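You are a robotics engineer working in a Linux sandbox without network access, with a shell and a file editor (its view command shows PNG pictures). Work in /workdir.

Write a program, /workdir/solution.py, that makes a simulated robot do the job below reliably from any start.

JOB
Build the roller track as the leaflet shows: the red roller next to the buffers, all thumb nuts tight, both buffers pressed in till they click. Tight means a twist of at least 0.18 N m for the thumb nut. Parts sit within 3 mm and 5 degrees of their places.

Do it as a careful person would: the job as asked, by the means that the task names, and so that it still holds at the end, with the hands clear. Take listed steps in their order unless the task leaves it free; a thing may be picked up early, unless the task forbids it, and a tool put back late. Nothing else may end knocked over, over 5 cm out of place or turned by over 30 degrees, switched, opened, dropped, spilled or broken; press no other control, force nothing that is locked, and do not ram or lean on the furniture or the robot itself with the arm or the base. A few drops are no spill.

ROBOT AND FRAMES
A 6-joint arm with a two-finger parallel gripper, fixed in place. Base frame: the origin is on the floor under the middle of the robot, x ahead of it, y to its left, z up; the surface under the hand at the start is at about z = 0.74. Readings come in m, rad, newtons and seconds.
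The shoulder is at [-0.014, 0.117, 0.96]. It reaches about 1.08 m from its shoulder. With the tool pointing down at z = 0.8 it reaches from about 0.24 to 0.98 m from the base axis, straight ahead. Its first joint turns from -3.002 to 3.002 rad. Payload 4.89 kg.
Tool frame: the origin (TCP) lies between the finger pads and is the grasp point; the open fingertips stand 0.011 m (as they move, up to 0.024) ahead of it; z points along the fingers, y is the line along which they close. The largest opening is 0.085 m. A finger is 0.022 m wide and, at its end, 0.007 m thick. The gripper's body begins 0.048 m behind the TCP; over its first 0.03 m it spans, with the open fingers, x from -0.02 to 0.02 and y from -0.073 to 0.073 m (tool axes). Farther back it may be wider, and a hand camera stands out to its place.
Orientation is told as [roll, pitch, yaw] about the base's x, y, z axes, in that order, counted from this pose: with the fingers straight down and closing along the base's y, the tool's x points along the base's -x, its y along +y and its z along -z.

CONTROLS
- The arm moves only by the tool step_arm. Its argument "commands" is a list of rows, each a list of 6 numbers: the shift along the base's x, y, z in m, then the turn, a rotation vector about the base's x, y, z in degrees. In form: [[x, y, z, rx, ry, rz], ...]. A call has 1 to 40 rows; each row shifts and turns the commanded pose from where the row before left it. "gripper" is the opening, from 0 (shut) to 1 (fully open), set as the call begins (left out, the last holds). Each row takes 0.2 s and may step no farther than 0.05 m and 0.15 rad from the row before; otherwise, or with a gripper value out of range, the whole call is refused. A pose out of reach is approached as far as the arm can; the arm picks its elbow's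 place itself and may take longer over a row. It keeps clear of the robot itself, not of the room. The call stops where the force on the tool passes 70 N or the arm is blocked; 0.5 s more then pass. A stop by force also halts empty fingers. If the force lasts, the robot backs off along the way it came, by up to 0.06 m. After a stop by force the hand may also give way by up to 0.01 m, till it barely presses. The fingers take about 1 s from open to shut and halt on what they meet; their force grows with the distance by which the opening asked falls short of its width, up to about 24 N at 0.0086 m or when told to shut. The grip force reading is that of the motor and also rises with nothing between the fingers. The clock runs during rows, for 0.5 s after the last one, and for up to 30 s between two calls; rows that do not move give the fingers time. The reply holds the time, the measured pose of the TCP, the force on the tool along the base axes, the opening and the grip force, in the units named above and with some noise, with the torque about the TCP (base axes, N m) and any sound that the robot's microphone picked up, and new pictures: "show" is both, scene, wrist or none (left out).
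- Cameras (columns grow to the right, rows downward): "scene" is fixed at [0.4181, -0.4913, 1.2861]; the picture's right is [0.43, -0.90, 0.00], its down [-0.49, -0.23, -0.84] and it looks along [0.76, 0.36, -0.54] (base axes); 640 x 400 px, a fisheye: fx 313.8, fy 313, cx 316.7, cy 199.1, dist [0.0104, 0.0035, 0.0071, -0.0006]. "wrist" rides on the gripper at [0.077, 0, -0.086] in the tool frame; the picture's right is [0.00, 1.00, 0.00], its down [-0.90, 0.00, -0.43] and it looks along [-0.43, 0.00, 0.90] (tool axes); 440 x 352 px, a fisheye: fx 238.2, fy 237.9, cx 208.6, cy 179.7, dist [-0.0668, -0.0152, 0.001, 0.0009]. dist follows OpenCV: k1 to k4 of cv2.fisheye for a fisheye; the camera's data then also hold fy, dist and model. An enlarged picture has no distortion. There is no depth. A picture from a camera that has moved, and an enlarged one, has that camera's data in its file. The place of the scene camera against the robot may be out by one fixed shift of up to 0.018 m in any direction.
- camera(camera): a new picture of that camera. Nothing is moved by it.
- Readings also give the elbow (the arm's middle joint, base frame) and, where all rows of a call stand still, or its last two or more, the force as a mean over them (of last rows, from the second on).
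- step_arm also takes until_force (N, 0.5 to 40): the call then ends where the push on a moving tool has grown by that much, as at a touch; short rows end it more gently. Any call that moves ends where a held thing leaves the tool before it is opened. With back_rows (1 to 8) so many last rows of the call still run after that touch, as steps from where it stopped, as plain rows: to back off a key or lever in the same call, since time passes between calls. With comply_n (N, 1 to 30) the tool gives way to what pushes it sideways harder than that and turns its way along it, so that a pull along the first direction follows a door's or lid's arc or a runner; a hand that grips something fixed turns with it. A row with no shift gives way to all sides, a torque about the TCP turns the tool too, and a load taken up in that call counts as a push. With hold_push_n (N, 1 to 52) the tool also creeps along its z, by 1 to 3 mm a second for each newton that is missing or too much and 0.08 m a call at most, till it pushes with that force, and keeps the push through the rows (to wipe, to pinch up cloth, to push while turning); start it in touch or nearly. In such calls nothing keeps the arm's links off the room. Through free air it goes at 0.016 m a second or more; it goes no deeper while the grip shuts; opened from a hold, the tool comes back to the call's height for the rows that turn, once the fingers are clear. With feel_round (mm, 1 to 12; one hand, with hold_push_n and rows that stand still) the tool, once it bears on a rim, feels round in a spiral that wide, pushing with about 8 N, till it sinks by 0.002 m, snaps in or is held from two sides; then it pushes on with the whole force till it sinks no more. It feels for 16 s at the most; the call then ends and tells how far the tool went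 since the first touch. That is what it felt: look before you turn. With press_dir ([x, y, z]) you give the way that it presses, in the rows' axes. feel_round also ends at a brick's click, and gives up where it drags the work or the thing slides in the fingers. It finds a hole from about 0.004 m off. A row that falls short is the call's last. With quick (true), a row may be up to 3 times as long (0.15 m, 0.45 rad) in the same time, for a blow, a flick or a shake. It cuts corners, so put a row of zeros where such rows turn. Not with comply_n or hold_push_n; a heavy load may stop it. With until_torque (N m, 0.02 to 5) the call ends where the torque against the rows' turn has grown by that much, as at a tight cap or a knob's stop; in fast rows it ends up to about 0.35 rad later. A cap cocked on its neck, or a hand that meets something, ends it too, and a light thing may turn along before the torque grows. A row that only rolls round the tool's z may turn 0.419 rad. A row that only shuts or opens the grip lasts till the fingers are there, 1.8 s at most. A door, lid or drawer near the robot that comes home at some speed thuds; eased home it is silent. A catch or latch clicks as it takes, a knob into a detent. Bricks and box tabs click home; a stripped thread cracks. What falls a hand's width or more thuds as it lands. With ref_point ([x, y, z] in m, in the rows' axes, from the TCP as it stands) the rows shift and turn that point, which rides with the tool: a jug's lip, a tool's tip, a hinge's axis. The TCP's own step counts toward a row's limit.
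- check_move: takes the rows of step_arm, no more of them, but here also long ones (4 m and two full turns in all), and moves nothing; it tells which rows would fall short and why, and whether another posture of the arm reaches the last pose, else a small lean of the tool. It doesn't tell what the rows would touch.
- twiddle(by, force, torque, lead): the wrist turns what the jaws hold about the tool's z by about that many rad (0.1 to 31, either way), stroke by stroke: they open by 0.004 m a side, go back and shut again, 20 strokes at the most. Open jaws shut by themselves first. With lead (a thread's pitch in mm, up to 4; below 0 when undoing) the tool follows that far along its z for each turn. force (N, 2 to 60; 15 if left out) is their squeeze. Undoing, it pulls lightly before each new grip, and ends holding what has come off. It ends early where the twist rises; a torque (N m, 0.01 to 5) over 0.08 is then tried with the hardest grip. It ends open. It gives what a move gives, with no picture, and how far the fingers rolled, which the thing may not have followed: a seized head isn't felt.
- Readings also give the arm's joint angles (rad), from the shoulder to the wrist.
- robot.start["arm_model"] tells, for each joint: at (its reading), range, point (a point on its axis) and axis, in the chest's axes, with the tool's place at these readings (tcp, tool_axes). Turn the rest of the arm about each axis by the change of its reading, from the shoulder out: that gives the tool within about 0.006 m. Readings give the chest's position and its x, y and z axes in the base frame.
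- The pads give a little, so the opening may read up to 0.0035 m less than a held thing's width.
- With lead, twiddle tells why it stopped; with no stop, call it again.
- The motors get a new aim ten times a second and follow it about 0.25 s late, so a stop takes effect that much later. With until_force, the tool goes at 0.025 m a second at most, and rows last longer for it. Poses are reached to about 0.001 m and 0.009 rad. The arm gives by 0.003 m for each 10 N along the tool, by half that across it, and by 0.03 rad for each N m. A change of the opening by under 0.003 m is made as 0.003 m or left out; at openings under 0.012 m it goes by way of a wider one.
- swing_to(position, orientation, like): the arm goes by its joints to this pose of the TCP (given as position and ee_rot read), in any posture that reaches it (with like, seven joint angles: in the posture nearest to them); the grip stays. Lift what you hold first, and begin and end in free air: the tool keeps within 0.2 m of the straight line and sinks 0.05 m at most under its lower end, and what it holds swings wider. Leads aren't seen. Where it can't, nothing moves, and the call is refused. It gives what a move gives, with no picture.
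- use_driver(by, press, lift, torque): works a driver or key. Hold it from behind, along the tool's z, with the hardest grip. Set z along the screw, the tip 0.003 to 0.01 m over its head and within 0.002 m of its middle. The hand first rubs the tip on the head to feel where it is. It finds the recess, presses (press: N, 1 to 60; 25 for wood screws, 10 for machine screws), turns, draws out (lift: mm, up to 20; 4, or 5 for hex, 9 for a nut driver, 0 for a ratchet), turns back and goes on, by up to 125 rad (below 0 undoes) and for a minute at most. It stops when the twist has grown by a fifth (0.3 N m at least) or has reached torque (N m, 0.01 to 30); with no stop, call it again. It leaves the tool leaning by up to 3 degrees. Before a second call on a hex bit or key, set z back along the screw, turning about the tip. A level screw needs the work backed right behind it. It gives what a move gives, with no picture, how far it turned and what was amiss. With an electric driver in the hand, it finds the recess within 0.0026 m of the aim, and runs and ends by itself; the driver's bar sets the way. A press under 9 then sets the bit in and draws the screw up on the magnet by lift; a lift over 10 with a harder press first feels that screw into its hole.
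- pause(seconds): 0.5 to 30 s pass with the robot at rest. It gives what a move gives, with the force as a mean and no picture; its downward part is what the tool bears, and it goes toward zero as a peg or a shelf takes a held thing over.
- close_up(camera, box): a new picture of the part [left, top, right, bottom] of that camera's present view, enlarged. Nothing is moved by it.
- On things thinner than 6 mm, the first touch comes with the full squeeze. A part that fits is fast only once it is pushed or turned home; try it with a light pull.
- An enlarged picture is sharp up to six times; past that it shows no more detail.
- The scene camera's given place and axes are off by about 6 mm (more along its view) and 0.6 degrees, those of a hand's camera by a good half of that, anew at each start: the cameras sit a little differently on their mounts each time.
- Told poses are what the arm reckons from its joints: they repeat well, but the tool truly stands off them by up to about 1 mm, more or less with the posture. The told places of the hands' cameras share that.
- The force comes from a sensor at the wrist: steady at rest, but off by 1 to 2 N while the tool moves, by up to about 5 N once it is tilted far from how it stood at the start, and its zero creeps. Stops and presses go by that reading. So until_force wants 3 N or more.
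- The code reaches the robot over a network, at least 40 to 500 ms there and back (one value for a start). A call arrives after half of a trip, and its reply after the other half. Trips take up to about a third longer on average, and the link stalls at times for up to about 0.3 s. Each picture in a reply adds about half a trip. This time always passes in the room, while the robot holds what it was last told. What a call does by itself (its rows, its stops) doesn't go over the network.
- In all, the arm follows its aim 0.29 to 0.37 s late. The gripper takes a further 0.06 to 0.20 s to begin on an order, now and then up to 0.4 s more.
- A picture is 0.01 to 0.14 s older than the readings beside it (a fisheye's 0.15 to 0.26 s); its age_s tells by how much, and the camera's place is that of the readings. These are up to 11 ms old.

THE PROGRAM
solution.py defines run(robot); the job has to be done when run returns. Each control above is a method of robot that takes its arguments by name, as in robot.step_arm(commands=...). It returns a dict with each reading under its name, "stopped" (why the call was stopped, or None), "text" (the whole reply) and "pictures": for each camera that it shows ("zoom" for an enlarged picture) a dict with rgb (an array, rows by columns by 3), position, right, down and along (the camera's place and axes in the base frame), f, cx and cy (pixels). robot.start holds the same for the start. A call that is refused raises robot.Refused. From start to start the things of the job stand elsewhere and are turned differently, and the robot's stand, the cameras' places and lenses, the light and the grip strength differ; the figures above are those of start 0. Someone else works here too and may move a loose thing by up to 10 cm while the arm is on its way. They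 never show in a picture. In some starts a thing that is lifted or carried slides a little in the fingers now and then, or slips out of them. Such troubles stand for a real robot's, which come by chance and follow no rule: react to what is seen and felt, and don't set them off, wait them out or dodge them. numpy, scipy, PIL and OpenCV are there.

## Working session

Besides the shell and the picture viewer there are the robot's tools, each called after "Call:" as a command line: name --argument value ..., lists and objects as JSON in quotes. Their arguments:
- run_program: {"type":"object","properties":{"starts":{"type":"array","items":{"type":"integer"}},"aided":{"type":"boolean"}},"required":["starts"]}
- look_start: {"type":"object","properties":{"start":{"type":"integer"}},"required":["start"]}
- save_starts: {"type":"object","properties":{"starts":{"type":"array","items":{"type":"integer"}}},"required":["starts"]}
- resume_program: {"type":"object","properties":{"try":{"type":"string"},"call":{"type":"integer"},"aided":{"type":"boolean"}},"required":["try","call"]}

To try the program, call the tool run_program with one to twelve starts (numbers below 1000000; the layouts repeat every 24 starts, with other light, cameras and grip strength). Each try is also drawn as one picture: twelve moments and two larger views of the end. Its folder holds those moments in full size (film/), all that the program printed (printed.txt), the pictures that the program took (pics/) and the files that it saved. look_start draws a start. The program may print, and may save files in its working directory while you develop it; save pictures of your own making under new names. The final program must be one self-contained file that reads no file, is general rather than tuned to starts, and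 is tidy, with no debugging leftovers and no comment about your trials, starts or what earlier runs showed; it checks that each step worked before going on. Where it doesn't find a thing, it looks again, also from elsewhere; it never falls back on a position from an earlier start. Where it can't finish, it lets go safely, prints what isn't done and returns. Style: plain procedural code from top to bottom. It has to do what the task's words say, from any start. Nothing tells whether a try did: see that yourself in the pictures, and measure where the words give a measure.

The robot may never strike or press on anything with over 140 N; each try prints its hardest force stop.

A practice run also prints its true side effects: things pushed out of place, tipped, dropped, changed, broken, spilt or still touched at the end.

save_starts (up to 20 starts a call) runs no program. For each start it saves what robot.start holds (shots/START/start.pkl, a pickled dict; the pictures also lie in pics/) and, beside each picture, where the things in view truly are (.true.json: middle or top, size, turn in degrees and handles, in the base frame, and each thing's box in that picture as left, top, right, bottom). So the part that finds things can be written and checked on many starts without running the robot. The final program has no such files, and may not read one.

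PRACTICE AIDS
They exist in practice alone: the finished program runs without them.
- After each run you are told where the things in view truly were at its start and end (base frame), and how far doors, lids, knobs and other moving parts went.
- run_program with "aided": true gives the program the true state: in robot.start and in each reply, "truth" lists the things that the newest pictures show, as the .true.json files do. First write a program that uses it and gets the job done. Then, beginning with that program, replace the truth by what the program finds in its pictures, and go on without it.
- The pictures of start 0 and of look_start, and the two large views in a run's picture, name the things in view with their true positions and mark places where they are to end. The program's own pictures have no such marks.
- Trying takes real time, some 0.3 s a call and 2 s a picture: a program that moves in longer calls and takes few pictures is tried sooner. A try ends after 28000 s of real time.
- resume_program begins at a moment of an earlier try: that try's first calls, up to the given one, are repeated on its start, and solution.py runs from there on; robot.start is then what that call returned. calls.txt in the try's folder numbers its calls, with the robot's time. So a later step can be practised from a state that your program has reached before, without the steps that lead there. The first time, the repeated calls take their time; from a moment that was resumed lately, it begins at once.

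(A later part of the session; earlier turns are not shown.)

Call:
run_program --starts '[0]'

```text
start 0: the program crashed; ended at 58 s after 26 calls; force stops 0; side effects: none; picture: runs/016_start0/film.png
truly, at the start (base frame, m): track frame middle [0.567, -0.148, 0.775], turned 88.0 degrees; steel roller middle [0.538, 0.294, 0.766], turned -87.0 degrees; steel roller middle [0.665, 0.14, 0.755], turned -88.0 degrees; steel roller middle [0.548, -0.422, 0.766], turned -55.0 degrees; steel roller middle [0.582, -0.471, 0.766], turned -55.0 degrees; steel roller middle [0.616, -0.521, 0.766], turned -55.0 degrees; red roller middle [0.541, 0.234, 0.766], turned -87.0 degrees; guide rail middle [0.712, -0.127, 0.748], turned -84.0 degrees; guide rail middle [0.792, -0.214, 0.748], turned -91.0 degrees; thumb nut middle [0.683, 0.062, 0.748], turned -62.0 degrees; thumb nut middle [0.923, 0.233, 0.748], turned -17.0 degrees; thumb nut middle [0.782, 0.228, 0.748], turned 23.0 degrees; thumb nut middle [0.716, 0.277, 0.748], turned 157.0 degrees; rubber buffer middle [0.748, -0.411, 0.75], turned 172.0 degrees; rubber buffer middle [0.934, -0.456, 0.75], turned -22.0 degrees; red lead middle [0.548, 0.529, 0.743]
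truly, at the end (base frame, m): track frame middle [0.567, -0.148, 0.775], turned 88.0 degrees; steel roller middle [0.538, 0.294, 0.766], turned -87.0 degrees; steel roller middle [0.665, 0.14, 0.755], turned -88.0 degrees; steel roller middle [0.548, -0.422, 0.766], turned -55.0 degrees; steel roller middle [0.582, -0.471, 0.766], turned -55.0 degrees; steel roller middle [0.616, -0.521, 0.766], turned -55.0 degrees; red roller middle [0.541, 0.234, 0.766], turned -87.0 degrees; guide rail middle [0.712, -0.127, 0.748], turned -84.0 degrees; guide rail middle [0.792, -0.214, 0.748], turned -91.0 degrees; thumb nut middle [0.683, 0.062, 0.748], turned -62.0 degrees; thumb nut middle [0.923, 0.233, 0.748], turned -17.0 degrees; thumb nut middle [0.782, 0.228, 0.748], turned 23.0 degrees; thumb nut middle [0.716, 0.277, 0.748], turned 157.0 degrees; rubber buffer middle [0.748, -0.411, 0.75], turned 172.0 degrees; rubber buffer middle [0.934, -0.456, 0.75], turned -22.0 degrees; leaflet middle [0.934, -0.086, 0.873], turned -89.0 degrees
truly, parts that move: label remover bottle trigger turns from 0 (shut) to 20 (open) degrees: -0 at the start, -0 to -0 on the way, -0 at the end
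Traceback (most recent call last):
  File "solution.py", line 1165, in run
    try: _run(_Robot(robot))
         ~~~~^^^^^^^^^^^^^^^
  File "solution.py", line 1110, in run
    if find_frame(job):
       ~~~~~~~~~~^^^^^
  File "solution.py", line 1129, in g
    r = f(*a, **k); after(r, *a, **k); return r
  File "solution.py", line 691, in find_frame
    if look_at_frame(job, rough=True) and calibrate(job):
       ~~~~~~~~~~~~~^^^^^^^^^^^^^^^^^
  File "solution.py", line 733, in look_at_frame
    for _, spot in search(job, FRAME, [view], job.frame[:3, 3], 0.16, 0.1)[:moved]:
                   ~~~~~~~~~~~~~~~~~~~~~~~~~~~~~~~~~~~~~~~~~~~~~~~~~~~~~~~^^^^^^^^
TypeError: slice indices must be integers or None or have an __index__ method
```

```bash
cd /workdir && wc -l src/*.py && cat build.sh && cat dev/hook.py && cat src/a_core.py
```

```text
  138 src/a_core.py
  110 src/b_shapes.py
  265 src/c_vision.py
  283 src/d_plan.py
  321 src/e_job.py
 1117 total
#!/bin/sh
cd /workdir && cat src/*.py "$@" > solution.py && python -m py_compile solution.py && wc -l solution.py


# ======== development logging (not part of the final program)
import pickle, time, traceback
np.set_printoptions(precision=2, suppress=True, linewidth=220)
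_LOG = open('log.txt', 'w'); _S = dict(n=0, clock=0, fits=[], truth={}, calls=0)
def _w(*a): print('%6.1f c%d' % (_S['clock'], _S['calls']), *a, file=_LOG); _LOG.flush()
def _vec(m): v = as_vector(m); return np.r_[v[:3] * 1e3, np.degrees(v[3:])]
def _wrap(name, after):
    f = globals()[name]
    def g(*a, **k):
        r = f(*a, **k); after(r, *a, **k); return r
    globals()[name] = g
_KN = {'stopped', 'text', 'clock', 'position', 'ee_rot', 'contact_force', 'torque', 'grip_width', 'gripper_force', 'joint angles', 'elbow', 'chest position', 'chest axes', 'truth', 'pictures', 'arm_model', 'mean force', "joints allow a turn about the tool's z of"}
def _note(r, job, reply):
    _S['clock'] = reply['clock']; _S['job'] = job
    extra = {k: v for k, v in reply.items() if k not in _KN and 'stopped' not in k}
    odd = [l for l in reply['text'].split('\n') if ':' not in l and l.strip()]
    if reply['stopped'] or extra or odd: _w('   reply', (reply['stopped'] or '')[:150], extra, odd, reply['position'], reply['contact_force'], reply['grip_width'])
_wrap('note', _note)
def _view(r, job, picture): _S['n'] += 1; r.n = _S['calls']; r.raw = picture['rgb']
_wrap('make_view', _view)
def _fit(r, job, kind, guess, views, freedom, reach=0.008, calibrate=False, load=None):
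    who = traceback.extract_stack()[-3].name
    _w('  fit', len(_S['fits']), who, getattr(kind, 'name', 'assembly'), 'share %.2f' % r[1], 'moved', _vec(inverse(guess) @ r[0]), 'at', r[0][:3, 3] * 1e3, *(['mount', _vec(job.mount)] if calibrate else []))
    _S['fits'].append(dict(who=who, kind=getattr(kind, 'name', None) or kind.pieces, guess=guess, place=r[0], share=r[1], freedom=freedom, reach=reach, load=load, mount=job.mount, table=job.table, views=[v.n for v in views]))
    for v in views: _S.setdefault('views', {})[v.n] = {k: x for k, x in vars(v).items() if k not in ('rgb', 'raw')}
_wrap('fit', _fit)
_wrap('search', lambda r, job, kind, views, *a, **k: _w('  search', kind.name, len(views), ' '.join('%.2f@%.3f,%.3f' % (s, *p[:2, 3]) for s, p in r[:8])))
def _grasp(r, job, part):
    h, p = r
    if h is None: return _w('  no grasp')
    t = p @ h.tool
    _w('  grasp cost %.2f crowd %.2f open %.0f final %s tilt %.0f r %.3f spare %.3f' % (h.cost, crowding(job, t, hand_pieces(h.opening)), h.opening * 1e3, h.final, np.degrees(np.arccos(min(1, -t[2, 2]))), polar(job, p[:3, 3])[1], posture(job, t).spare), _vec(h.tool @ pose(turn=FINGERS_DOWN)))
_wrap('plan_grasp', _grasp)
_wrap('descend', lambda r, job, goal, *a: _w('  descend', bool(r), 'off', (job.tool - goal)[:3, 3] * 1e3, _vec(inverse(goal) @ job.tool)[3:]))
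_wrap('pick', lambda r, job, part: _w(' pick', part.kind.name, r, job.width))
for _n in ('put_down', 'survey', 'lower_home', 'check_seat', 'find_frame'): _wrap(_n, lambda r, job, *a, _n=_n, **k: _w(' ' + _n, r))
_wrap('do_step', lambda r, job, step: _w('STEP', step.kind.name, step.done))
class _Robot:
    def __init__(s, r): s.r = r; s.start = r.start; s.Refused = r.Refused
    def __getattr__(s, n):
        def f(**k):
            _S['calls'] += 1; return getattr(s.r, n)(**k)
        return f
_run = run
def run(robot):
    try: _run(_Robot(robot))
    finally:
        job = _S['job']
        pickle.dump(dict(fits=_S['fits'], views=_S.get('views'), gain=job.gain, heights=job.heights.astype(np.float16), frame=job.frame, leaflet=job.leaflet, bench=job.bench, table=job.table), open('dev.pkl', 'wb'))
"""Builds the roller track: steel rollers, red roller, guide rails, thumb nuts, buffers.

Everything is found with the wrist camera. Poses are 4 x 4 matrices in the base frame, lengths are in metres.
"""
from types import SimpleNamespace

import cv2
import numpy as np
from scipy.spatial.transform import Rotation

# The arm and the hand.
FINGERS_DOWN = np.diag([-1.0, 1.0, -1.0])
ARM_LENGTH, WRIST_SIDE, WRIST_STEP, HAND_LENGTH = 0.816, 0.134, 0.1, 0.242
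ROLL_LIMIT = 2.95
FULL_OPENING = 0.085
STILL = [0.0] * 6

# The map of the bench.
CELL = 0.0025
MAP_CORNER = np.array([-0.15, -1.15])
MAP_SHAPE = (580, 920)
LEVELS = np.array([0, 8, 17, 25, 32, 46, 53, 62, 78, 100, 125, 150, 175, 200, 225, 250, 275, 300]) / 1000

# Colours as ranges of log(red / green), log(blue / green) and brightness, where the mat's brightness is 1.
MAT_COLOUR = np.array([0.75, 1.0, 0.79])
COLOURS = {
    'mat': [(-0.42, -0.19), (-0.38, -0.13), (0.42, 9)],
    'grey': [(-0.15, 0.12), (-0.25, 0.14), (0.55, 9)],
    'black': [(-0.19, 0.15), (-0.9, 0.3), (-1, 0.8)],
    'wood': [(0.12, 0.5), (-0.8, -0.22), (0.15, 9)],
    'yellow': [(-0.05, 0.4), (-9, -0.72), (0.3, 9)],
    'orange': [(0.45, 1.05), (-9, -0.58), (0.35, 9)],
    'red': [(0.65, 9), (-0.52, 0.05), (0.3, 9)],
    'blue': [(-9, -0.15), (0.12, 9), (0.2, 9)],
}


# ---------------------------------------------------------------- geometry

def pose(shift=(0, 0, 0), turn=(0, 0, 0)):
    """A pose from a position and a rotation vector or matrix."""
    m = np.eye(4)
    m[:3, :3] = Rotation.from_rotvec(turn).as_matrix() if np.ndim(turn) == 1 else turn
    m[:3, 3] = shift
    return m


def inverse(m):
    return np.linalg.inv(m)


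def apply(m, points):
    return np.asarray(points) @ m[:3, :3].T + m[:3, 3]


def unit(v):
    return v / np.maximum(np.linalg.norm(v, axis=-1, keepdims=True), 1e-12)


def about(axis, angle):
    """A turn about the x, y or z axis."""
    return pose(turn=angle * np.eye(3)['xyz'.index(axis)])


def raised(m, height):
    return pose((0, 0, height)) @ m


def hand_pose(position, yaw, tilt=0.0):
    """The tool with its fingers down, then tilted towards the direction yaw; the camera is on the side behind."""
    return pose(position) @ about('z', yaw) @ about('y', -tilt) @ pose(turn=FINGERS_DOWN)


def polar(job, point):
    """Bearing and distance of a point from the arm's first axis."""
    x, y = point[:2] - job.shoulder[:2]
    return np.arctan2(y, x), np.hypot(x, y)


def from_polar(job, bearing, radius, z):
    return np.array([job.shoulder[0] + radius * np.cos(bearing), job.shoulder[1] + radius * np.sin(bearing), z])


def posture(job, tool):
    """The arm at a tool pose: its pan and wrist angles, the places of its three wrist joints, and how much reach is left."""
    centre = apply(tool, [0, 0, -HAND_LENGTH])
    bearing, radius = polar(job, centre)
    pan = bearing - np.arcsin(min(WRIST_SIDE / radius, 1.0))
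    wrist = Rotation.from_matrix(about('z', -pan)[:3, :3] @ tool[:3, :3] @ FINGERS_DOWN).as_euler('YXZ')
    joints = apply(pose(centre) @ about('z', pan) @ about('y', wrist[0]),
                   [[0, 0, 0], [-WRIST_STEP, 0, 0], [-WRIST_STEP, -WRIST_SIDE, 0]])
    span = np.linalg.norm(joints[2] - job.shoulder)
    spare = min(ARM_LENGTH - span, span - 0.2, ROLL_LIMIT - abs(wrist[2]), 1.25 - abs(wrist[1]))
    return SimpleNamespace(angles=np.r_[pan, wrist], joints=joints, spare=spare)


def sweep(job, first, last):
    """Tool poses from first to last, round the arm's first axis, with the wrist turning within its limits."""
    ends = [np.r_[polar(job, m[:3, 3]), m[2, 3], posture(job, m).angles] for m in (first, last)]
    change = np.abs(ends[1] - ends[0])
    count = int(max(np.linalg.norm(last[:3, 3] - first[:3, 3]) / 0.04, change[3:].sum() / 0.14)) + 1
    poses = []
    for bearing, radius, z, pan, *wrist in np.linspace(*ends, count + 1)[1:]:
        turn = about('z', pan)[:3, :3] @ Rotation.from_euler('YXZ', wrist).as_matrix() @ FINGERS_DOWN
        poses.append(pose(from_polar(job, bearing, radius, z), turn))
    return poses


# ---------------------------------------------------------------- moving

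def note(job, reply):
    """Keeps the readings of a reply."""
    job.tool = pose(reply['position'], Rotation.from_euler('xyz', reply['ee_rot']).as_matrix() @ FINGERS_DOWN)
    job.width = reply['grip_width']
    return reply


def move(job, poses, step=0.045, **options):
    """Takes the tool through the poses. Returns why it was stopped, or None."""
    rows, aim = [], job.tool
    for target in poses:
        shift = target[:3, 3] - aim[:3, 3]
        turn = Rotation.from_matrix(target[:3, :3] @ aim[:3, :3].T).as_rotvec()
        count = int(max(np.linalg.norm(shift) / step, np.linalg.norm(turn) / 0.145)) + 1
        rows += np.diff(np.round(np.linspace(0, np.r_[shift, np.degrees(turn)], count + 1), 4), axis=0).tolist()
        aim = target
    rows.append(STILL)
    for first in range(0, len(rows), 40):
        reply = note(job, job.robot.step_arm(commands=np.round(rows[first:first + 40], 4).tolist(), **options))
        if reply['stopped']:
            return reply['stopped']
    return None


def set_opening(job, width):
    note(job, job.robot.step_arm(commands=[STILL], gripper=float(np.clip(width / FULL_OPENING, 0, 1))))
```

```bash
cd /workdir && cat src/b_shapes.py && cat src/c_vision.py
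```

```text
# ---------------------------------------------------------------- shapes

def box(low, high):
    return np.array([[x, y, z] for x in (low[0], high[0]) for y in (low[1], high[1]) for z in (low[2], high[2])])


def lathe(axis, profile, centre=(0, 0, 0), sides=48):
    """The corners of a round body about the x or z axis, from (place along the axis, radius) pairs."""
    angles = np.arange(sides) * 2 * np.pi / sides
    rings = [np.c_[np.full(sides, at), radius * np.cos(angles), radius * np.sin(angles)] for at, radius in profile]
    return np.roll(np.vstack(rings), -'xyz'.index(axis) // 2, axis=1) + centre


def hole_rim(centre, radius):
    """The edge of a hole in a top face: points, the face's normals, and the ways into the dark."""
    ring = lathe('z', [(0, 1.0)], sides=36)
    return np.stack([centre + radius * ring, np.tile([0, 0, 1.0], (36, 1)), -ring])


def cap_rim(x):
    """The edge between a roller's tube and its black end cap, in the same form."""
    ring = lathe('x', [(0, 1.0)], sides=96)
    return np.stack([[x, 0, 0] + 0.015 * ring, ring, np.tile([np.sign(x), 0, 0], (96, 1))])


def patch(length, width, ends=0.15):
    """What a part looks like from above, as (x0, x1, y0, y1, weight) boxes: its colour inside and not around."""
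    x, y = length / 2, width / 2
    return [(-x, x, -y, y, 1.0), (-x, x, y + 0.004, y + 0.01, -0.4), (-x, x, -y - 0.01, -y - 0.004, -0.4),
            (x + 0.004, x + 0.01, -y, y, -ends), (-x - 0.01, -x - 0.004, -y, y, -ends)]


def roller(name, colour):
    pieces = [('steel' if colour == 'grey' else colour, lathe('x', [(-0.066, 0.015), (0.066, 0.015)]))]
    for end in (-1, 1):
        pieces += [(None, lathe('x', [(0.0655 * end, 0.015), (0.07 * end, 0.015)])),
                   ('steel', lathe('x', [(0.069 * end, 0.003), (0.083 * end, 0.003)], sides=24))]
    return SimpleNamespace(name=name, colour=colour, pieces=pieces, rims=[cap_rim(0.066), cap_rim(-0.066)],
                           pattern=patch(0.132, 0.028), headings=36, height=0.024, width=0.03,
                           rests=[(z, (0, 0, 0), (0.03, 0.03, 0.03, 0, 0.2, 0.2)) for z in (0.022, 0.05)])


# Each part has its origin in its middle and x along its length. Its colour is looked for at height over the bench.
# rests lists the ways in which it may lie: height, turn, and how far it may be off along and about its own axes.
FLAT = (0.03, 0.03, 0, 0, 0, 0.2)
STEEL_ROLLER = roller('steel roller', 'grey')
RED_ROLLER = roller('red roller', 'red')
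RAIL = SimpleNamespace(name='guide rail', colour='yellow', pattern=patch(0.3, 0.018), headings=120, height=0.008,
                       width=0.018, pieces=[('yellow', box((-0.15, -0.009, -0.008), (0.15, 0.009, 0.008)))],
                       rims=[hole_rim((x, 0, 0.008), 0.0035) for x in (-0.1, 0.1)],
                       rests=[(0.008, (0, 0, 0), FLAT)])
NUT = SimpleNamespace(name='thumb nut', colour='black', pattern=patch(0.024, 0.024, 0.4), headings=2, height=0.008,
                      width=0.026, pieces=[('black', lathe('z', [(-0.008, 0.0124), (0.008, 0.0124)]))],
                      rims=[hole_rim((0, 0, 0.008), 0.0032)],
                      rests=[(0.008, (0, 0, 0), (0.03, 0.03, 0, 0, 0, 0))])
BUFFER = SimpleNamespace(name='buffer', colour='orange', pattern=patch(0.044, 0.019), headings=18, height=0.01,
                         width=0.02, rims=[],
                         rests=[(0.01, (0, 0, 0), FLAT), (0.01, (0, 0, np.pi), FLAT),
                                (0.0375, (0, np.pi / 2, 0), (0.003, 0.03, 0.03, 0, 0, 0))],
                         pieces=[('orange', lathe('x', [(-0.0228, 0.0081), (-0.016, 0.01), (0.0228, 0.01)])),
                                 ('grey', lathe('x', [(0.0225, 0.003), (0.033, 0.003), (0.0343, 0.002)]))])

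# The frame and the leaflet have their origins on the bench. The frame's x points to the buffers.
SLOT_X, SLOT_Z = (-0.125, -0.075, -0.025, 0.025, 0.075, 0.125), 0.036
STUD_X, STUD_Y, STUD_TOP, RAIL_Z = 0.1, 0.081, 0.07, 0.052
SOCKET_X, SOCKET_Y, SOCKET_Z = 0.1625, 0.036, 0.024
FRAME = SimpleNamespace(name='frame', colour='blue', headings=90, height=0.028, rims=[],
                        pieces=[('blue', box((-0.175, 0.072, 0.004), (0.175, 0.09, 0.044))),
                                ('blue', box((-0.175, -0.09, 0.004), (0.175, -0.072, 0.044))),
                                ('blue', box((0.15, -0.072, 0.004), (0.175, 0.072, 0.024))),
                                ('blue', box((-0.175, -0.072, 0.004), (-0.15, 0.072, 0.024)))],
                        pattern=[(-0.175, 0.175, 0.072, 0.09, 0.25), (-0.175, 0.175, -0.09, -0.072, 0.25),
                                 (0.15, 0.175, -0.09, 0.09, 0.25), (-0.175, -0.15, -0.09, 0.09, 0.25),
                                 (-0.13, 0.13, -0.05, 0.05, -1.0)])
LEAFLET = SimpleNamespace(name='leaflet', colour='mat', headings=180, height=0.0,
                          pieces=[(None, box((-0.21, -0.097 * (1 - t), 0), (0.21, 0.097 * (1 - t), 0.265 * (t + 0.05))))
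                                  for t in np.arange(0, 1, 0.05)],
                          pattern=[(-0.21, 0.21, -0.11, -0.099, 0.5), (-0.21, 0.21, -0.095, -0.084, -0.5),
                                   (-0.21, 0.21, -0.08, 0.05, -1.0), (0.215, 0.235, -0.097, -0.07, 0.25),
                                   (-0.235, -0.215, -0.097, -0.07, 0.25), (0.19, 0.21, -0.097, -0.07, -0.25),
                                   (-0.21, -0.19, -0.097, -0.07, -0.25)])


# The lower half of a ball that holds one of the wrist's joints.
WRIST_BALL = 0.062 * lathe('z', [(0, 1.0), (-0.7, 0.7), (-1.0, 0.1)], sides=8)


def finger_tip(opening):
    """How far the fingertips stand ahead of the TCP."""
    return np.sqrt(0.0571 ** 2 - (opening / 2 - 0.0058) ** 2) - 0.0327


def hand_pieces(opening):
    """The hand as clouds of points in the tool's axes, each with the room that it wants around it."""
    tip, half = finger_tip(opening), opening / 2
    sections = [(0.011, half, half + 0.0065, tip), (0.011, half, half + 0.0065, tip - 0.038),
                (0.007, half, half + 0.012, tip - 0.005), (0.008, half, half + 0.02, tip - 0.03),
                (0.014, half, half + 0.02, tip - 0.03), (0.018, half - 0.003, half + 0.031, tip - 0.045),
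                (0.018, half - 0.003, half + 0.031, tip - 0.045), (0.021, 0.0, 0.062 + 0.13 * opening, -0.068)]
    pieces = []
    for first, second, margin in zip(sections[::2], sections[1::2], (0.004, 0.004, 0.008, 0.012)):
        cloud = np.array([[x, y, z] for thick, inner, outer, z in np.linspace(first, second, 5)
                          for x in (-thick, 0, thick) for y in np.linspace(inner, outer, 3)])
        pieces += [(cloud, margin), (cloud * [1, -1, 1], margin)]
    pieces.append((np.vstack([box((-0.021, -y, -0.078), (0.021, y, -0.05)) for y in (0.0, 0.02, 0.04)]), 0.012))
    pieces.append((lathe('z', [(z, 0.042) for z in np.arange(-0.08, -0.2, -0.025)], sides=16), 0.02))
    pieces.append((np.vstack([box((x, -0.02, -0.122), (x + 0.035, 0.02, -0.083)) for x in (0.04, 0.075)]), 0.02))
    return pieces


# ---------------------------------------------------------------- pictures

def make_view(job, picture):
    """A picture with its camera's data, the colours scaled so that the mat looks alike in any light."""
    u, _, vt = np.linalg.svd(np.column_stack([picture['right'], picture['down'], picture['along']]))
    rgb = cv2.GaussianBlur(picture['rgb'].astype(np.float32), (0, 0), 0.6)
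    if job.gain is None:
        green = (rgb[..., 1] > 1.15 * rgb[..., 0]) & (rgb[..., 1] > 1.08 * rgb[..., 2]) & (rgb[..., 1] > 40)
        job.gain = (MAT_COLOUR / np.median(rgb[green], axis=0)).astype(np.float32)
    return SimpleNamespace(told=pose(picture['position'], u @ vt), rgb=rgb * job.gain,
                           tool=job.tool, opening=job.width,
                           focal=np.array([picture['f'], picture.get('fy', picture['f'])]),
                           centre=np.array([picture['cx'], picture['cy']]), dist=picture.get('dist'))


def to_pixels(view, points):
    """Where points given in the camera's axes fall in the picture."""
    if view.dist is None:
        return view.centre + view.focal * points[..., :2] / np.maximum(points[..., 2:], 1e-3)
    radius = np.maximum(np.hypot(points[..., 0], points[..., 1]), 1e-9)
    angle = np.minimum(np.arctan2(radius, points[..., 2]), 1.4)
    bent = angle * np.polyval([*view.dist[::-1], 1], angle ** 2)
    return view.centre + view.focal * points[..., :2] * (bent / radius)[..., None]


def project(job, view, points):
    return to_pixels(view, apply(inverse(view.told @ job.mount), points))


def sample(image, pixels):
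    """The image at a two-dimensional array of places; zero outside."""
    return cv2.remap(image, pixels.astype(np.float32), None, cv2.INTER_LINEAR)


def has_colour(rgb, colour):
    """How well pixels match one of COLOURS, from 0 to 1."""
    logs = np.log(rgb + 0.02)
    features = logs[..., 0] - logs[..., 1], logs[..., 2] - logs[..., 1], rgb.max(-1)
    inside = [np.minimum(value - low, high - value) for value, (low, high) in zip(features, COLOURS[colour])]
    return np.clip(0.5 + np.min(inside, axis=0) / 0.06, 0, 1)


def clear_pixels(job, view, load=None):
    """1 where the picture shows the room, 0 where the hand, its load or the lens's rim is in the way."""
    clear = np.ones(view.rgb.shape[:2], np.float32)
    for cloud in [cloud for cloud, _ in hand_pieces(view.opening)[:-2]] + ([] if load is None else [load]):
        hull = cv2.convexHull(np.rint(project(job, view, apply(view.tool, cloud))).astype(np.int32))
        cv2.fillConvexPoly(clear, hull, 0)
        cv2.polylines(clear, [hull], True, 0, int(0.025 * view.focal[0]))
    if view.dist is not None:
        rows, columns = np.indices(clear.shape)
        clear[np.hypot(columns - view.centre[0], rows - view.centre[1]) > 0.92 * view.focal[0]] = 0
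    return clear


def snap(job):
    return make_view(job, job.robot.camera(camera='wrist')['pictures']['wrist'])


def zoom(job, points):
    """An enlarged picture of the part of the wrist camera's view that holds the points."""
    lens = job.lens
    pixels = project(job, lens, apply(lens.tool @ inverse(job.tool), points))
    size = np.array(lens.rgb.shape[1::-1])
    low, high = np.clip(pixels.min(0), 0, size), np.clip(pixels.max(0), 0, size)
    half = np.clip(0.55 * (high - low).max() + 12, 36, size.min() / 2)
    middle = np.clip((low + high) / 2, half, size - half)
    area = [int(value) for value in np.r_[middle - half, middle + half]]
    return make_view(job, job.robot.close_up(camera='wrist', box=area)['pictures']['zoom'])


def viewing_pose(job, point, yaw, tilt, distance, aside=0.0):
    """A tool pose from which the camera sees the point at that distance, clear of the fingers."""
    eye = (inverse(job.lens.tool) @ job.lens.told)[:3, 3]
    return hand_pose(point, yaw, tilt) @ pose(-eye - distance * unit(np.array([-0.2, aside, 1.0])))


# ---------------------------------------------------------------- finding things

def map_points(z):
    i, j = np.indices(MAP_SHAPE)
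    return np.dstack([MAP_CORNER[0] + CELL * i, MAP_CORNER[1] + CELL * j, np.full(MAP_SHAPE, z)])


def to_cells(points):
    return np.clip(np.rint((points[..., :2] - MAP_CORNER) / CELL).astype(int), 0, np.array(MAP_SHAPE) - 1)


def mosaic(job, views, colour, points):
    """How much of a colour the views show at the points, steep views counting most."""
    total, weights = np.zeros((2, *points.shape[:2]), np.float32)
    for view in views:
        pixels = project(job, view, points)
        steepness = unit(view.told[:3, 3] - points)[..., 2]
        weight = sample(clear_pixels(job, view), pixels) * steepness ** 8
        total += weight * sample(has_colour(view.rgb, colour), pixels)
        weights += weight
    return total / (weights + 0.002)


def search(job, kind, views, near=None, within=0.0, least=0.3):
    """Where the kind's pattern shows on the bench, as (score, pose) pairs, best first."""
    points = map_points(job.table + kind.height)
    size = int(np.hypot(*np.abs(kind.pattern).max(0)[[1, 3]]) / CELL) + 6
    if near is not None:
        low, high = to_cells(near + np.array([[-1], [1]]) * (within + size * CELL))
        points = points[low[0]:high[0] + 1, low[1]:high[1] + 1]
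    colours = mosaic(job, views, kind.colour, points)
    i, j = (np.indices((2 * size + 1,) * 2) - size) * CELL
    best, headings = np.full((2, *colours.shape), -1.0)
    for yaw in np.arange(kind.headings) * (2 if kind is LEAFLET else 1) * np.pi / kind.headings:
        x, y = i * np.cos(yaw) + j * np.sin(yaw), j * np.cos(yaw) - i * np.sin(yaw)
        kernel = 0
        for x0, x1, y0, y1, weight in kind.pattern:
            inside = np.clip(0.5 + np.minimum(np.minimum(x - x0, x1 - x), np.minimum(y - y0, y1 - y)) / CELL, 0, 1)
            kernel = kernel + weight * inside / inside.sum()
        score = cv2.filter2D(colours, -1, kernel, borderType=cv2.BORDER_CONSTANT)
        headings[score > best] = yaw
        best = np.maximum(best, score)
    if near is not None:
        best[np.linalg.norm(points[..., :2] - near[:2], axis=-1) > within] = -1
    else:
        best[~job.bench] = -1
    found = []
    x0, x1, y0, y1, _ = kind.pattern[0]
    while best.max() > least and len(found) < 12:
        cell = np.unravel_index(best.argmax(), best.shape)
        place = pose(points[cell]) @ about('z', headings[cell])
        found.append((best[cell], place))
        local = np.abs(apply(inverse(place), points))
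        best[(local[..., 0] < 1.6 * x1) & (local[..., 1] < 1.6 * abs(y1))] = -1
    return found


def outline(kind, eye, step):
    """The edges of a part as seen from eye: points, outward normals square to the line of sight, and colours."""
    ahead = unit(unit(corners(kind) - eye).mean(0))
    across = unit(np.cross(ahead, [0.3, 0.5, 0.1]))
    cones, edges = [], []
    for colour, piece in kind.pieces:
        seen = (piece - eye) @ np.c_[across, np.cross(ahead, across), ahead]
        flat = (seen[:, :2] / np.maximum(seen[:, 2:], 1e-3)).astype(np.float32)
        first = piece[cv2.convexHull(flat, returnPoints=False)[:, 0]]
        last = np.roll(first, -1, axis=0)
        normals = unit(np.cross(first - eye, last - eye))
        normals *= -np.sign(normals @ (piece.mean(0) - eye))[:, None]
        cones.append(normals)
        run = np.r_[0, np.cumsum(np.linalg.norm(unit(last - eye) - unit(first - eye), axis=1))]
        stops = np.arange(step / 2, run[-1], step)
        side = np.searchsorted(run, stops) - 1
        share = ((stops - run[side]) / np.diff(run)[side])[:, None]
        edges.append((first[side] + share * (last - first)[side], normals[side], colour))
    shown = []
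    for own, (points, normals, colour) in zip(cones, edges):
        if colour is not None:
            free = np.ones(len(points), bool)
            for cone in cones:
                free &= cone is own or (unit(points - eye) @ cone.T).max(1) > step / 2
            shown.append((points[free], normals[free], colour))
    for points, faces, ways in kind.rims:
        normals = unit(np.cross(np.cross(faces, ways), points - eye))
        normals *= np.sign((normals * ways).sum(1))[:, None]
        facing = (unit(eye - points) * faces).sum(1) > 0.35
        shown.append((points[facing], normals[facing], 'rim'))
    return shown


def corners(kind):
    return np.vstack([piece for _, piece in kind.pieces])


def measure_edges(job, kind, place, view, clear, reach):
    """Looks along the normals of the outline for the real edges.

    Returns rows of point, normal, distance to the edge (NaN where there is none), a pixel's size, and 1 for a rim.
    """
    to_camera = inverse(view.told @ job.mount) @ place
    eye = inverse(to_camera)[:3, 3]
    rows = [np.zeros((0, 9))]
    for points, normals, colour in outline(kind, eye, 3 / view.focal[0]):
        if len(points):
            pixels = to_pixels(view, apply(to_camera, points))
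            keep = (sample(clear, pixels[None])[0] > 0.99) & (np.minimum(pixels, clear.shape[::-1] - pixels) > 7).all(1)
            points, normals = points[keep], normals[keep]
        if not len(points):
            continue
        pixel = np.linalg.norm(points - eye, axis=1) / view.focal[0]
        count = int(max(2 * reach / np.median(pixel), 4))
        offsets = 0.5 * pixel[:, None] * np.arange(-count - 6, count + 7)
        line = sample(view.rgb, to_pixels(view, apply(to_camera, points[:, None] + offsets[..., None] * normals[:, None])))
        inner, outer = line[:, :-12], line[:, 12:]
        if colour == 'rim':
            gate = np.clip((0.8 - outer.max(-1) / (inner.max(-1) + 0.01)) / 0.2, 0, 1) * (outer.max(-1) > 0.005)
        elif colour == 'steel':
            gate = np.where(inner.sum(-1) > outer.sum(-1), 1.0, 0.6) * (outer.max(-1) > 0.005)
        elif colour == 'black':
            gate = (inner.max(-1) < 0.8) * (inner.sum(-1) < 0.85 * outer.sum(-1))
        elif colour == 'blue':
            gate = has_colour(inner, colour) * has_colour(outer / (outer.max(-1, keepdims=True) + 0.01), 'mat')
        else:
            gate = has_colour(inner, colour) * (1 - has_colour(outer, colour)) * (outer.max(-1) > 0.005)
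        change = np.linalg.norm(line[:, 7:-5] - line[:, 5:-7], axis=2)
        sharp = np.maximum(change - cv2.blur(change, (21, 1), borderType=cv2.BORDER_REPLICATE), 0)
        strength = np.sqrt(sharp) * gate * (1 - 0.3 * np.linspace(-1, 1, 2 * count + 1) ** 2)
        each = np.arange(len(points))
        peak = np.clip(strength.argmax(1), 2, 2 * count - 2)
        peak += np.stack([change[each, peak + k] for k in (-1, 0, 1)]).argmax(0) - 1
        before, at, after = (change[each, peak + k] for k in (-1, 0, 1))
        fine = np.clip(0.5 * (before - after) / np.minimum(before - 2 * at + after, -1e-6), -1, 1)
        distance = np.where(strength.max(1) > 0.08, 0.5 * pixel * (peak + fine - count), np.nan)
        rows.append(np.c_[points, normals, distance, pixel, np.full(len(points), colour == 'rim')])
    return np.vstack(rows)


def as_vector(m):
    return np.r_[m[:3, 3], Rotation.from_matrix(m[:3, :3]).as_rotvec()]


def fit(job, kind, guess, views, freedom, reach=0.008, calibrate=False, load=None):
    """Fits a part's outline to the views. freedom says how far it may lie off guess, along and about its own axes.

    With calibrate, the camera's place on the hand is fitted too. Returns the pose and the share of the outline found.
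    """
    place = guess
    masks = [clear_pixels(job, view, load) for view in views]
    trust = 1 / np.maximum(np.r_[freedom, np.repeat([0.01, 0.02], 3) * calibrate], 1e-8) ** 2
    for reach in np.geomspace(reach, 0.001, 7):
        edges = [measure_edges(job, kind, place, view, clear, reach) for view, clear in zip(views, masks)]
        slopes, gaps, weights = [], [], []
        for view, rows in zip(views, edges):
            rows = rows[~np.isnan(rows[:, 6])]
            points, normals = rows[:, :3], rows[:, 3:6]
            to_camera = inverse(view.told @ job.mount) @ place
            facing = normals @ to_camera[:3, :3].T
            slopes.append(np.c_[normals, np.cross(points, normals), -facing, -np.cross(apply(to_camera, points), facing)])
            gaps.append(rows[:, 6])
            weights.append(20 / (len(rows) + 20) / (0.0001 + 0.25 * rows[:, 7]) ** 2)
        slopes, gaps, weights = np.vstack(slopes), np.concatenate(gaps), np.concatenate(weights)
        gone = np.r_[as_vector(inverse(guess) @ place), as_vector(job.mount) * calibrate]
        step = np.zeros(12)
        for tolerance in (1.0, 0.5, 0.3, 0.3):
            weighted = slopes.T * weights / (1 + ((gaps - slopes @ step) / (tolerance * reach)) ** 2)
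            step = np.linalg.solve(weighted @ slopes + np.diag(trust), weighted @ gaps - trust * gone)
        place = place @ pose(step[:3], step[3:6])
        if calibrate:
            job.mount = job.mount @ pose(step[6:9], step[9:])
    shares = []
    for rows in edges:
        hits, rim = np.abs(rows[:, 6]) < 0.0005 + 0.5 * rows[:, 7], rows[:, 8] > 0
        share = hits.sum() / (len(rows) + 5)
        shares.append(min(share, hits[rim].mean() + 0.3) if rim.sum() > 15 else share)
    return place, min(shares)


def identify(job, kind, spot, views):
    """The pose of a part whose colour was seen at spot, and the share of its outline that bears it out."""
    sight = np.mean([view.told[:3, 3] for view in views], axis=0) - spot[:3, 3]
    fits = []
    for height, turn, freedom in kind.rests:
        guess = pose(sight * (height - kind.height) / sight[2]) @ spot @ pose(turn=turn)
        guess[2, 3] = job.table + height
        fits.append((*fit(job, kind, guess, views, freedom), freedom))
    return max(fits, key=lambda result: result[1])
```

```bash
cd /workdir && cat src/d_plan.py
```

```text
# ---------------------------------------------------------------- keeping clear of things

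def footprint(points, margin=0.0):
    """The cells of the map under a convex body."""
    mask = np.zeros(MAP_SHAPE, np.uint8)
    hull = cv2.convexHull(to_cells(points)[:, ::-1].astype(np.int32))
    cv2.fillConvexPoly(mask, hull, 1)
    if margin:
        cv2.polylines(mask, [hull], True, 1, int(2 * margin / CELL))
    return mask > 0


def distance_to(mask):
    return cv2.distanceTransform((~mask).astype(np.uint8), cv2.DIST_L2, 5) * CELL


def carve(job, view):
    """Lowers the map wherever the camera sees through to the mat or to something known to be low."""
    floor = np.ones(view.rgb.shape[:2], np.float32)
    for colour, height in (('blue', 0.045), ('red', 0.045), ('wood', 0.031), ('yellow', 0.016), ('mat', 0.0)):
        floor[has_colour(view.rgb, colour) > 0.5] = height
    floor[clear_pixels(job, view) == 0] = 1
    floor[[0, -1]] = floor[:, [0, -1]] = 1
    floor = cv2.dilate(floor, np.ones((2, 2)))
    ground = map_points(job.table)
    near = job.bench & (np.linalg.norm(ground[..., :2] - view.told[:2, 3], axis=-1) < 0.55)
    for level in LEVELS:
        cells = near & (job.heights > level)
        pixels = np.rint(project(job, view, ground[cells] + [0, 0, level])).astype(int)
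        column, row = np.clip(pixels, 0, np.array(floor.shape[::-1]) - 1).T
        job.heights[cells] = np.where(floor[row, column] <= level, level, job.heights[cells])


def assembly(job):
    """The frame with the parts that sit in it; these hide some of its outline."""
    fitted = [(None, apply(step.seat, corners(step.kind)[::3] if step.kind is NUT else piece))
              for step in job.steps if step.done for _, piece in step.kind.pieces[:1]]
    return SimpleNamespace(pieces=FRAME.pieces + fitted, rims=[])


def measure_room(job, ignore=None):
    """For each level, how far every cell is from anything higher; the body ignore doesn't count."""
    heights = job.heights.copy()
    bodies = [] if job.leaflet is None else [apply(job.leaflet, piece) for _, piece in LEAFLET.pieces]
    if bodies:
        heights[footprint(bodies[0], 0.01)] = 0
    if job.frame is not None:
        heights[footprint(apply(job.frame, corners(FRAME)), 0.006)] = 0
        bodies += [apply(job.frame, piece) for _, piece in assembly(job).pieces]
        bodies += [apply(job.frame, lathe('z', [(STUD_TOP, 0.004)], (x, y, 0), 8))
                   for x in (-STUD_X, STUD_X) for y in (-STUD_Y, STUD_Y)]
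    if ignore is not None:
        heights[footprint(ignore, 0.005)] = 0
    for body in bodies:
        under = footprint(body)
        heights[under] = np.maximum(heights[under], body[:, 2].max() - job.table)
    job.room = np.stack([np.minimum(distance_to(heights > level), 0.3) - distance_to(heights <= level)
                         for level in LEVELS])


def room_at(job, points, headroom=0.0):
    level = np.searchsorted(LEVELS, points[:, 2] - job.table - headroom, 'right') - 1
    return job.room[(np.maximum(level, 0), *to_cells(points).T)]


def crowding(job, tool, pieces):
    """How near the arm and the hand's pieces come to things: 0 is clear, 1 a touch, inf out of reach."""
    arm = posture(job, tool)
    if arm.spare < 0:
        return np.inf
    forearm = np.linspace(arm.joints[2], job.shoulder, 12)[1:4] + [0, 0, 0.015]
    balls = [((np.vstack([arm.joints, forearm])[:, None] + WRIST_BALL).reshape(-1, 3), 0.025)]
    total = 0.0
    for points, margin in balls + [(apply(tool, cloud), margin) for cloud, margin in pieces]:
        lowest = points[:, 2].min() - job.table
        if lowest < 0.0012:
            return np.inf
        gap = min(room_at(job, points, margin / 2).min(), 2 * lowest)
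        total += np.clip(1 - gap / margin, 0, 2.5) ** 2
    return total


def load_points(job):
    """Points all over the held part, in the tool's axes."""
    low, high = corners(job.held.kind).min(0), corners(job.held.kind).max(0)
    slices = [box((x, *low[1:]), (x, *high[1:])) for x in np.linspace(low[0], high[0], 13)]
    return apply(job.held.place, np.vstack(slices))


def travel(job, goal):
    """Goes to a pose by the lowest and shortest way that is clear. Returns why it was stopped, or None."""
    pieces = hand_pieces(job.width) + ([(load_points(job), 0.015)] if job.held else [])
    routes = []
    for height in (0.0, 0.15, 0.23, 0.37):
        for radius in (1.2, 0.72, 0.56):
            z = max(job.table + height, job.tool[2, 3], goal[2, 3]) if height else None
            stops = [job.tool, *(waypoint(job, end, z, radius) for end in (job.tool, goal) if height), goal]
            path = [m for first, last in zip(stops, stops[1:]) for m in sweep(job, first, last)]
            cost = 0.02 * len(path) + 2 * height
            if not routes or cost < min(routes)[0]:
                routes.append((cost + sum(min(crowding(job, m, pieces), 100) for m in path), len(routes), path))
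    return move(job, min(routes)[2])


def waypoint(job, end, z, radius):
    """The pose end at the height z, drawn in to the radius, or farther if the arm's reach asks for it."""
    bearing, distance = polar(job, end[:3, 3])
    for distance in min(distance, radius) - np.arange(0, 0.3, 0.02):
        stop = pose(from_polar(job, bearing, distance, z), end[:3, :3])
        if np.linalg.norm(posture(job, stop).joints[2] - job.shoulder) < ARM_LENGTH - 0.005:
            break
    return stop


def go_and_look(job, point, unlike=None, distances=(0.32, 0.42), yaws=None):
    """Takes a picture of a point from a free place that has it in sight, and from another side than the view unlike."""
    bearing, _ = polar(job, point)
    pieces = hand_pieces(job.width) + ([(load_points(job), 0.015)] if job.held else [])
    choices = []
    for yaw in bearing + np.radians([-60, -30, 0, 30, 60]) if yaws is None else yaws:
        for tilt in np.radians([0, 12, 24, 36]):
            for distance in distances:
                tool = viewing_pose(job, point, yaw, tilt, distance)
                sight = unit((tool @ inverse(job.lens.tool) @ job.lens.told)[:3, 3] - point)
                hidden = room_at(job, point + np.outer(np.arange(0.07, 0.3, 0.02), sight)) < 0.012
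                cost = crowding(job, tool, pieces) + 0.3 * hidden.sum() + tilt + 2 * distance
                cost += 0.05 * abs(posture(job, tool).angles[3] - posture(job, job.tool).angles[3])
                if unlike is not None:
                    cost += 10 * max(0.33 - np.linalg.norm(sight - unit(unlike.told[:3, 3] - point)), 0)
                choices.append((cost, len(choices), tool))
    travel(job, min(choices)[2])
    return snap(job)


# ---------------------------------------------------------------- looking over the bench

def survey(job):
    """Takes pictures all over the mat, from other places each time, and never leaves the space above it."""
    shift = (0.0, 0.5, 0.25, 0.75)[job.surveys % 4]
    job.surveys += 1
    stations = [hand_pose(from_polar(job, bearing, radius, job.table + 0.37), bearing, tilt)
                for radius, tilt in ((0.53 - 0.12 * shift, 0.15 - 0.2 * shift), (0.78 - 0.05 * shift, 0.24))
                for bearing in np.radians(20 * (np.arange(-5, 6) + shift))]
    ground = map_points(job.table)
    views = [snap(job)]
    while True:
        mat = cv2.erode((mosaic(job, views[-1:], 'mat', ground) > 0.7).astype(np.uint8), np.ones((9, 9))) > 0
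        job.bench = footprint(ground[mat | job.bench])
        inside = distance_to(~job.bench)
        ahead = [(np.linalg.norm(tool[:3, 3] - job.tool[:3, 3]), i) for i, tool in enumerate(stations)
                 if inside[tuple(to_cells(tool[:3, 3]))] > 0.08]
        if not ahead:
            break
        travel(job, stations.pop(min(ahead)[1]))
        views.append(snap(job))
    job.views = views
    draw_map(job)


def draw_map(job):
    """Works out from the survey how high things may stand on each cell, and where the leaflet is."""
    job.heights = np.where(job.bench, LEVELS[-1], np.minimum(1.5 * distance_to(job.bench), LEVELS[-1]))
    job.heights[~job.bench & (np.linalg.norm(map_points(0)[..., :2] - job.shoulder[:2], axis=-1) < 0.5)] = 0
    for view in job.views:
        carve(job, view)
    leaflets = search(job, LEAFLET, job.views, least=0.55)
    job.leaflet = leaflets[0][1] if leaflets else job.leaflet
    job.leads = {}
    measure_room(job)


def find_frame(job):
    """Finds the frame, and calibrates the wrist camera on it from several sides. Returns whether that worked."""
    for _ in range(3):
        survey(job)
        for _, spot in search(job, FRAME, job.views, least=0.55)[:1]:
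            job.frame = raised(spot, -FRAME.height)
            if look_at_frame(job, rough=True) and calibrate(job):
                draw_map(job)
                return True
    return False


def calibrate(job):
    """Fits the camera's place on the hand and the bench's height, and tells the frame's ends apart."""
    middle = apply(job.frame, [0, 0, 0.02])
    bearing, _ = polar(job, middle)
    views = []
    for yaw, tilt, aside in ((80, 0, -0.3), (0, 25, 0), (0, 0, 0.35), (-80, 25, -0.2), (-160, 10, 0), (-160, -10, 0)):
        tool = viewing_pose(job, middle, bearing + np.radians(yaw), np.radians(tilt), 0.31, aside)
        if crowding(job, tool, hand_pieces(job.width)) < 1:
            travel(job, tool)
            views.append(snap(job))
    for reach in (0.012, 0.003):
        job.frame, share = fit(job, FRAME, job.frame, views, (0.02, 0.02, 0.001, 0, 0, 0.1), reach, calibrate=True)
    if share < 0.4 or len(views) < 3:
        job.mount = np.eye(4)
        return False
    job.table = job.frame[2, 3]
    sockets = np.array([[[x, y, SOCKET_Z] for y in (-SOCKET_Y, SOCKET_Y)] for x in (-SOCKET_X, SOCKET_X)])
    brightness = sum(sample(view.rgb.sum(-1), project(job, view, apply(job.frame, sockets))) * weight /
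                     (sample(view.rgb.sum(-1), project(job, view, apply(job.frame, sockets * [1, 0.65, 1]))) + 0.01)
                     - weight for view in views
                     for weight in [sample(clear_pixels(job, view), project(job, view, apply(job.frame, sockets)))])
    if brightness[0].sum() < brightness[1].sum():
        job.frame = job.frame @ about('z', np.pi)
    return True


def look_at_frame(job, rough=False):
    """Measures where the frame stands now, looking around for it if it has been moved. Returns the view or None."""
    for distance in (0.3, 0.42, 0.32, 0.36):
        measure_room(job)
        yaws = np.arctan2(job.frame[1, 0], job.frame[0, 0]) + np.array([-0.5, 0.5]) * np.pi
        view = go_and_look(job, apply(job.frame, [0, 0, 0.02]), distances=[distance], yaws=yaws)
        load = load_points(job) if job.held else None
        freedom = (0.02, 0.02, 0.01 * rough, 0, 0, 0.1)
        place, share = fit(job, assembly(job), job.frame, [view], freedom, load=load)
        moved = share < 0.6
        for _, spot in search(job, FRAME, [view], job.frame[:3, 3], 0.16, 0.1)[:moved]:
            guess = raised(spot, -FRAME.height) @ about('z', np.pi * (spot[:2, 0] @ job.frame[:2, 0] < 0))
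            place, share = max((place, share), fit(job, assembly(job), guess, [view], freedom, load=load),
                               key=lambda result: result[1])
        if share > 0.45:
            shift = np.linalg.norm(place[:2, 3] - job.frame[:2, 3])
            job.frame = pose([*place[:2, 3], job.table], place[:3, :3])
            if shift < 0.02:
                measure_room(job)
                return view
    return None


def is_fitted(job, kind, place):
    return any(step.done and step.kind is kind and
               np.linalg.norm((job.frame @ step.seat - place)[:2, 3]) < 0.015 for step in job.steps)


def inspect(job, kind, point):
    """Looks from two sides for a loose part near the point. Returns its pose and how free that is, or None."""
    for _ in range(2):
        first = go_and_look(job, point)
        spots = [(np.linalg.norm(spot[:2, 3] - point[:2]) - 0.2 * score, i, spot)
                 for i, (score, spot) in enumerate(search(job, kind, [first], point, 0.14, 0.4))
                 if not is_fitted(job, kind, spot) and job.bench[tuple(to_cells(spot[:3, 3]))]]
        if not spots:
            return None
        spot = min(spots)[2]
        far, point = np.linalg.norm(spot[:2, 3] - point[:2]) > 0.04, spot[:3, 3]
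        if not far:
            break
    around = apply(spot, corners(kind) * 1.1)
    zooms = [zoom(job, around)]
    second = go_and_look(job, point, unlike=first)
    zooms.append(zoom(job, around))
    place, share, freedom = identify(job, kind, spot, zooms)
    for view in (first, second):
        carve(job, view)
    return SimpleNamespace(kind=kind, place=place, freedom=freedom) if share > 0.5 else None


def find_part(job, kind):
    """Finds a loose part of a kind, those on the frame first and then the nearest. Returns it or None."""
    for attempt in range(3):
        if attempt:
            survey(job)
        if kind.name not in job.leads:
            ranked = [(-1 if on_frame(job, spot[:3, 3]) else polar(job, spot[:3, 3])[1], score, spot[:3, 3])
                      for score, spot in search(job, kind, job.views) if not is_fitted(job, kind, spot)]
            ranked.sort(key=lambda lead: lead[0] if lead[1] > 0.55 else 3 - lead[1])
            job.leads[kind.name] = [point for _, _, point in ranked[:8]]
        leads = job.leads[kind.name]
        while leads:
            part = inspect(job, kind, leads.pop(0))
            if part:
                leads[:] = [point for point in leads if np.linalg.norm(point[:2] - part.place[:2, 3]) > 0.025]
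                return part
    return None


def on_frame(job, point):
    return (np.abs(apply(inverse(job.frame), point)[:2]) < (0.185, 0.1)).all()
```

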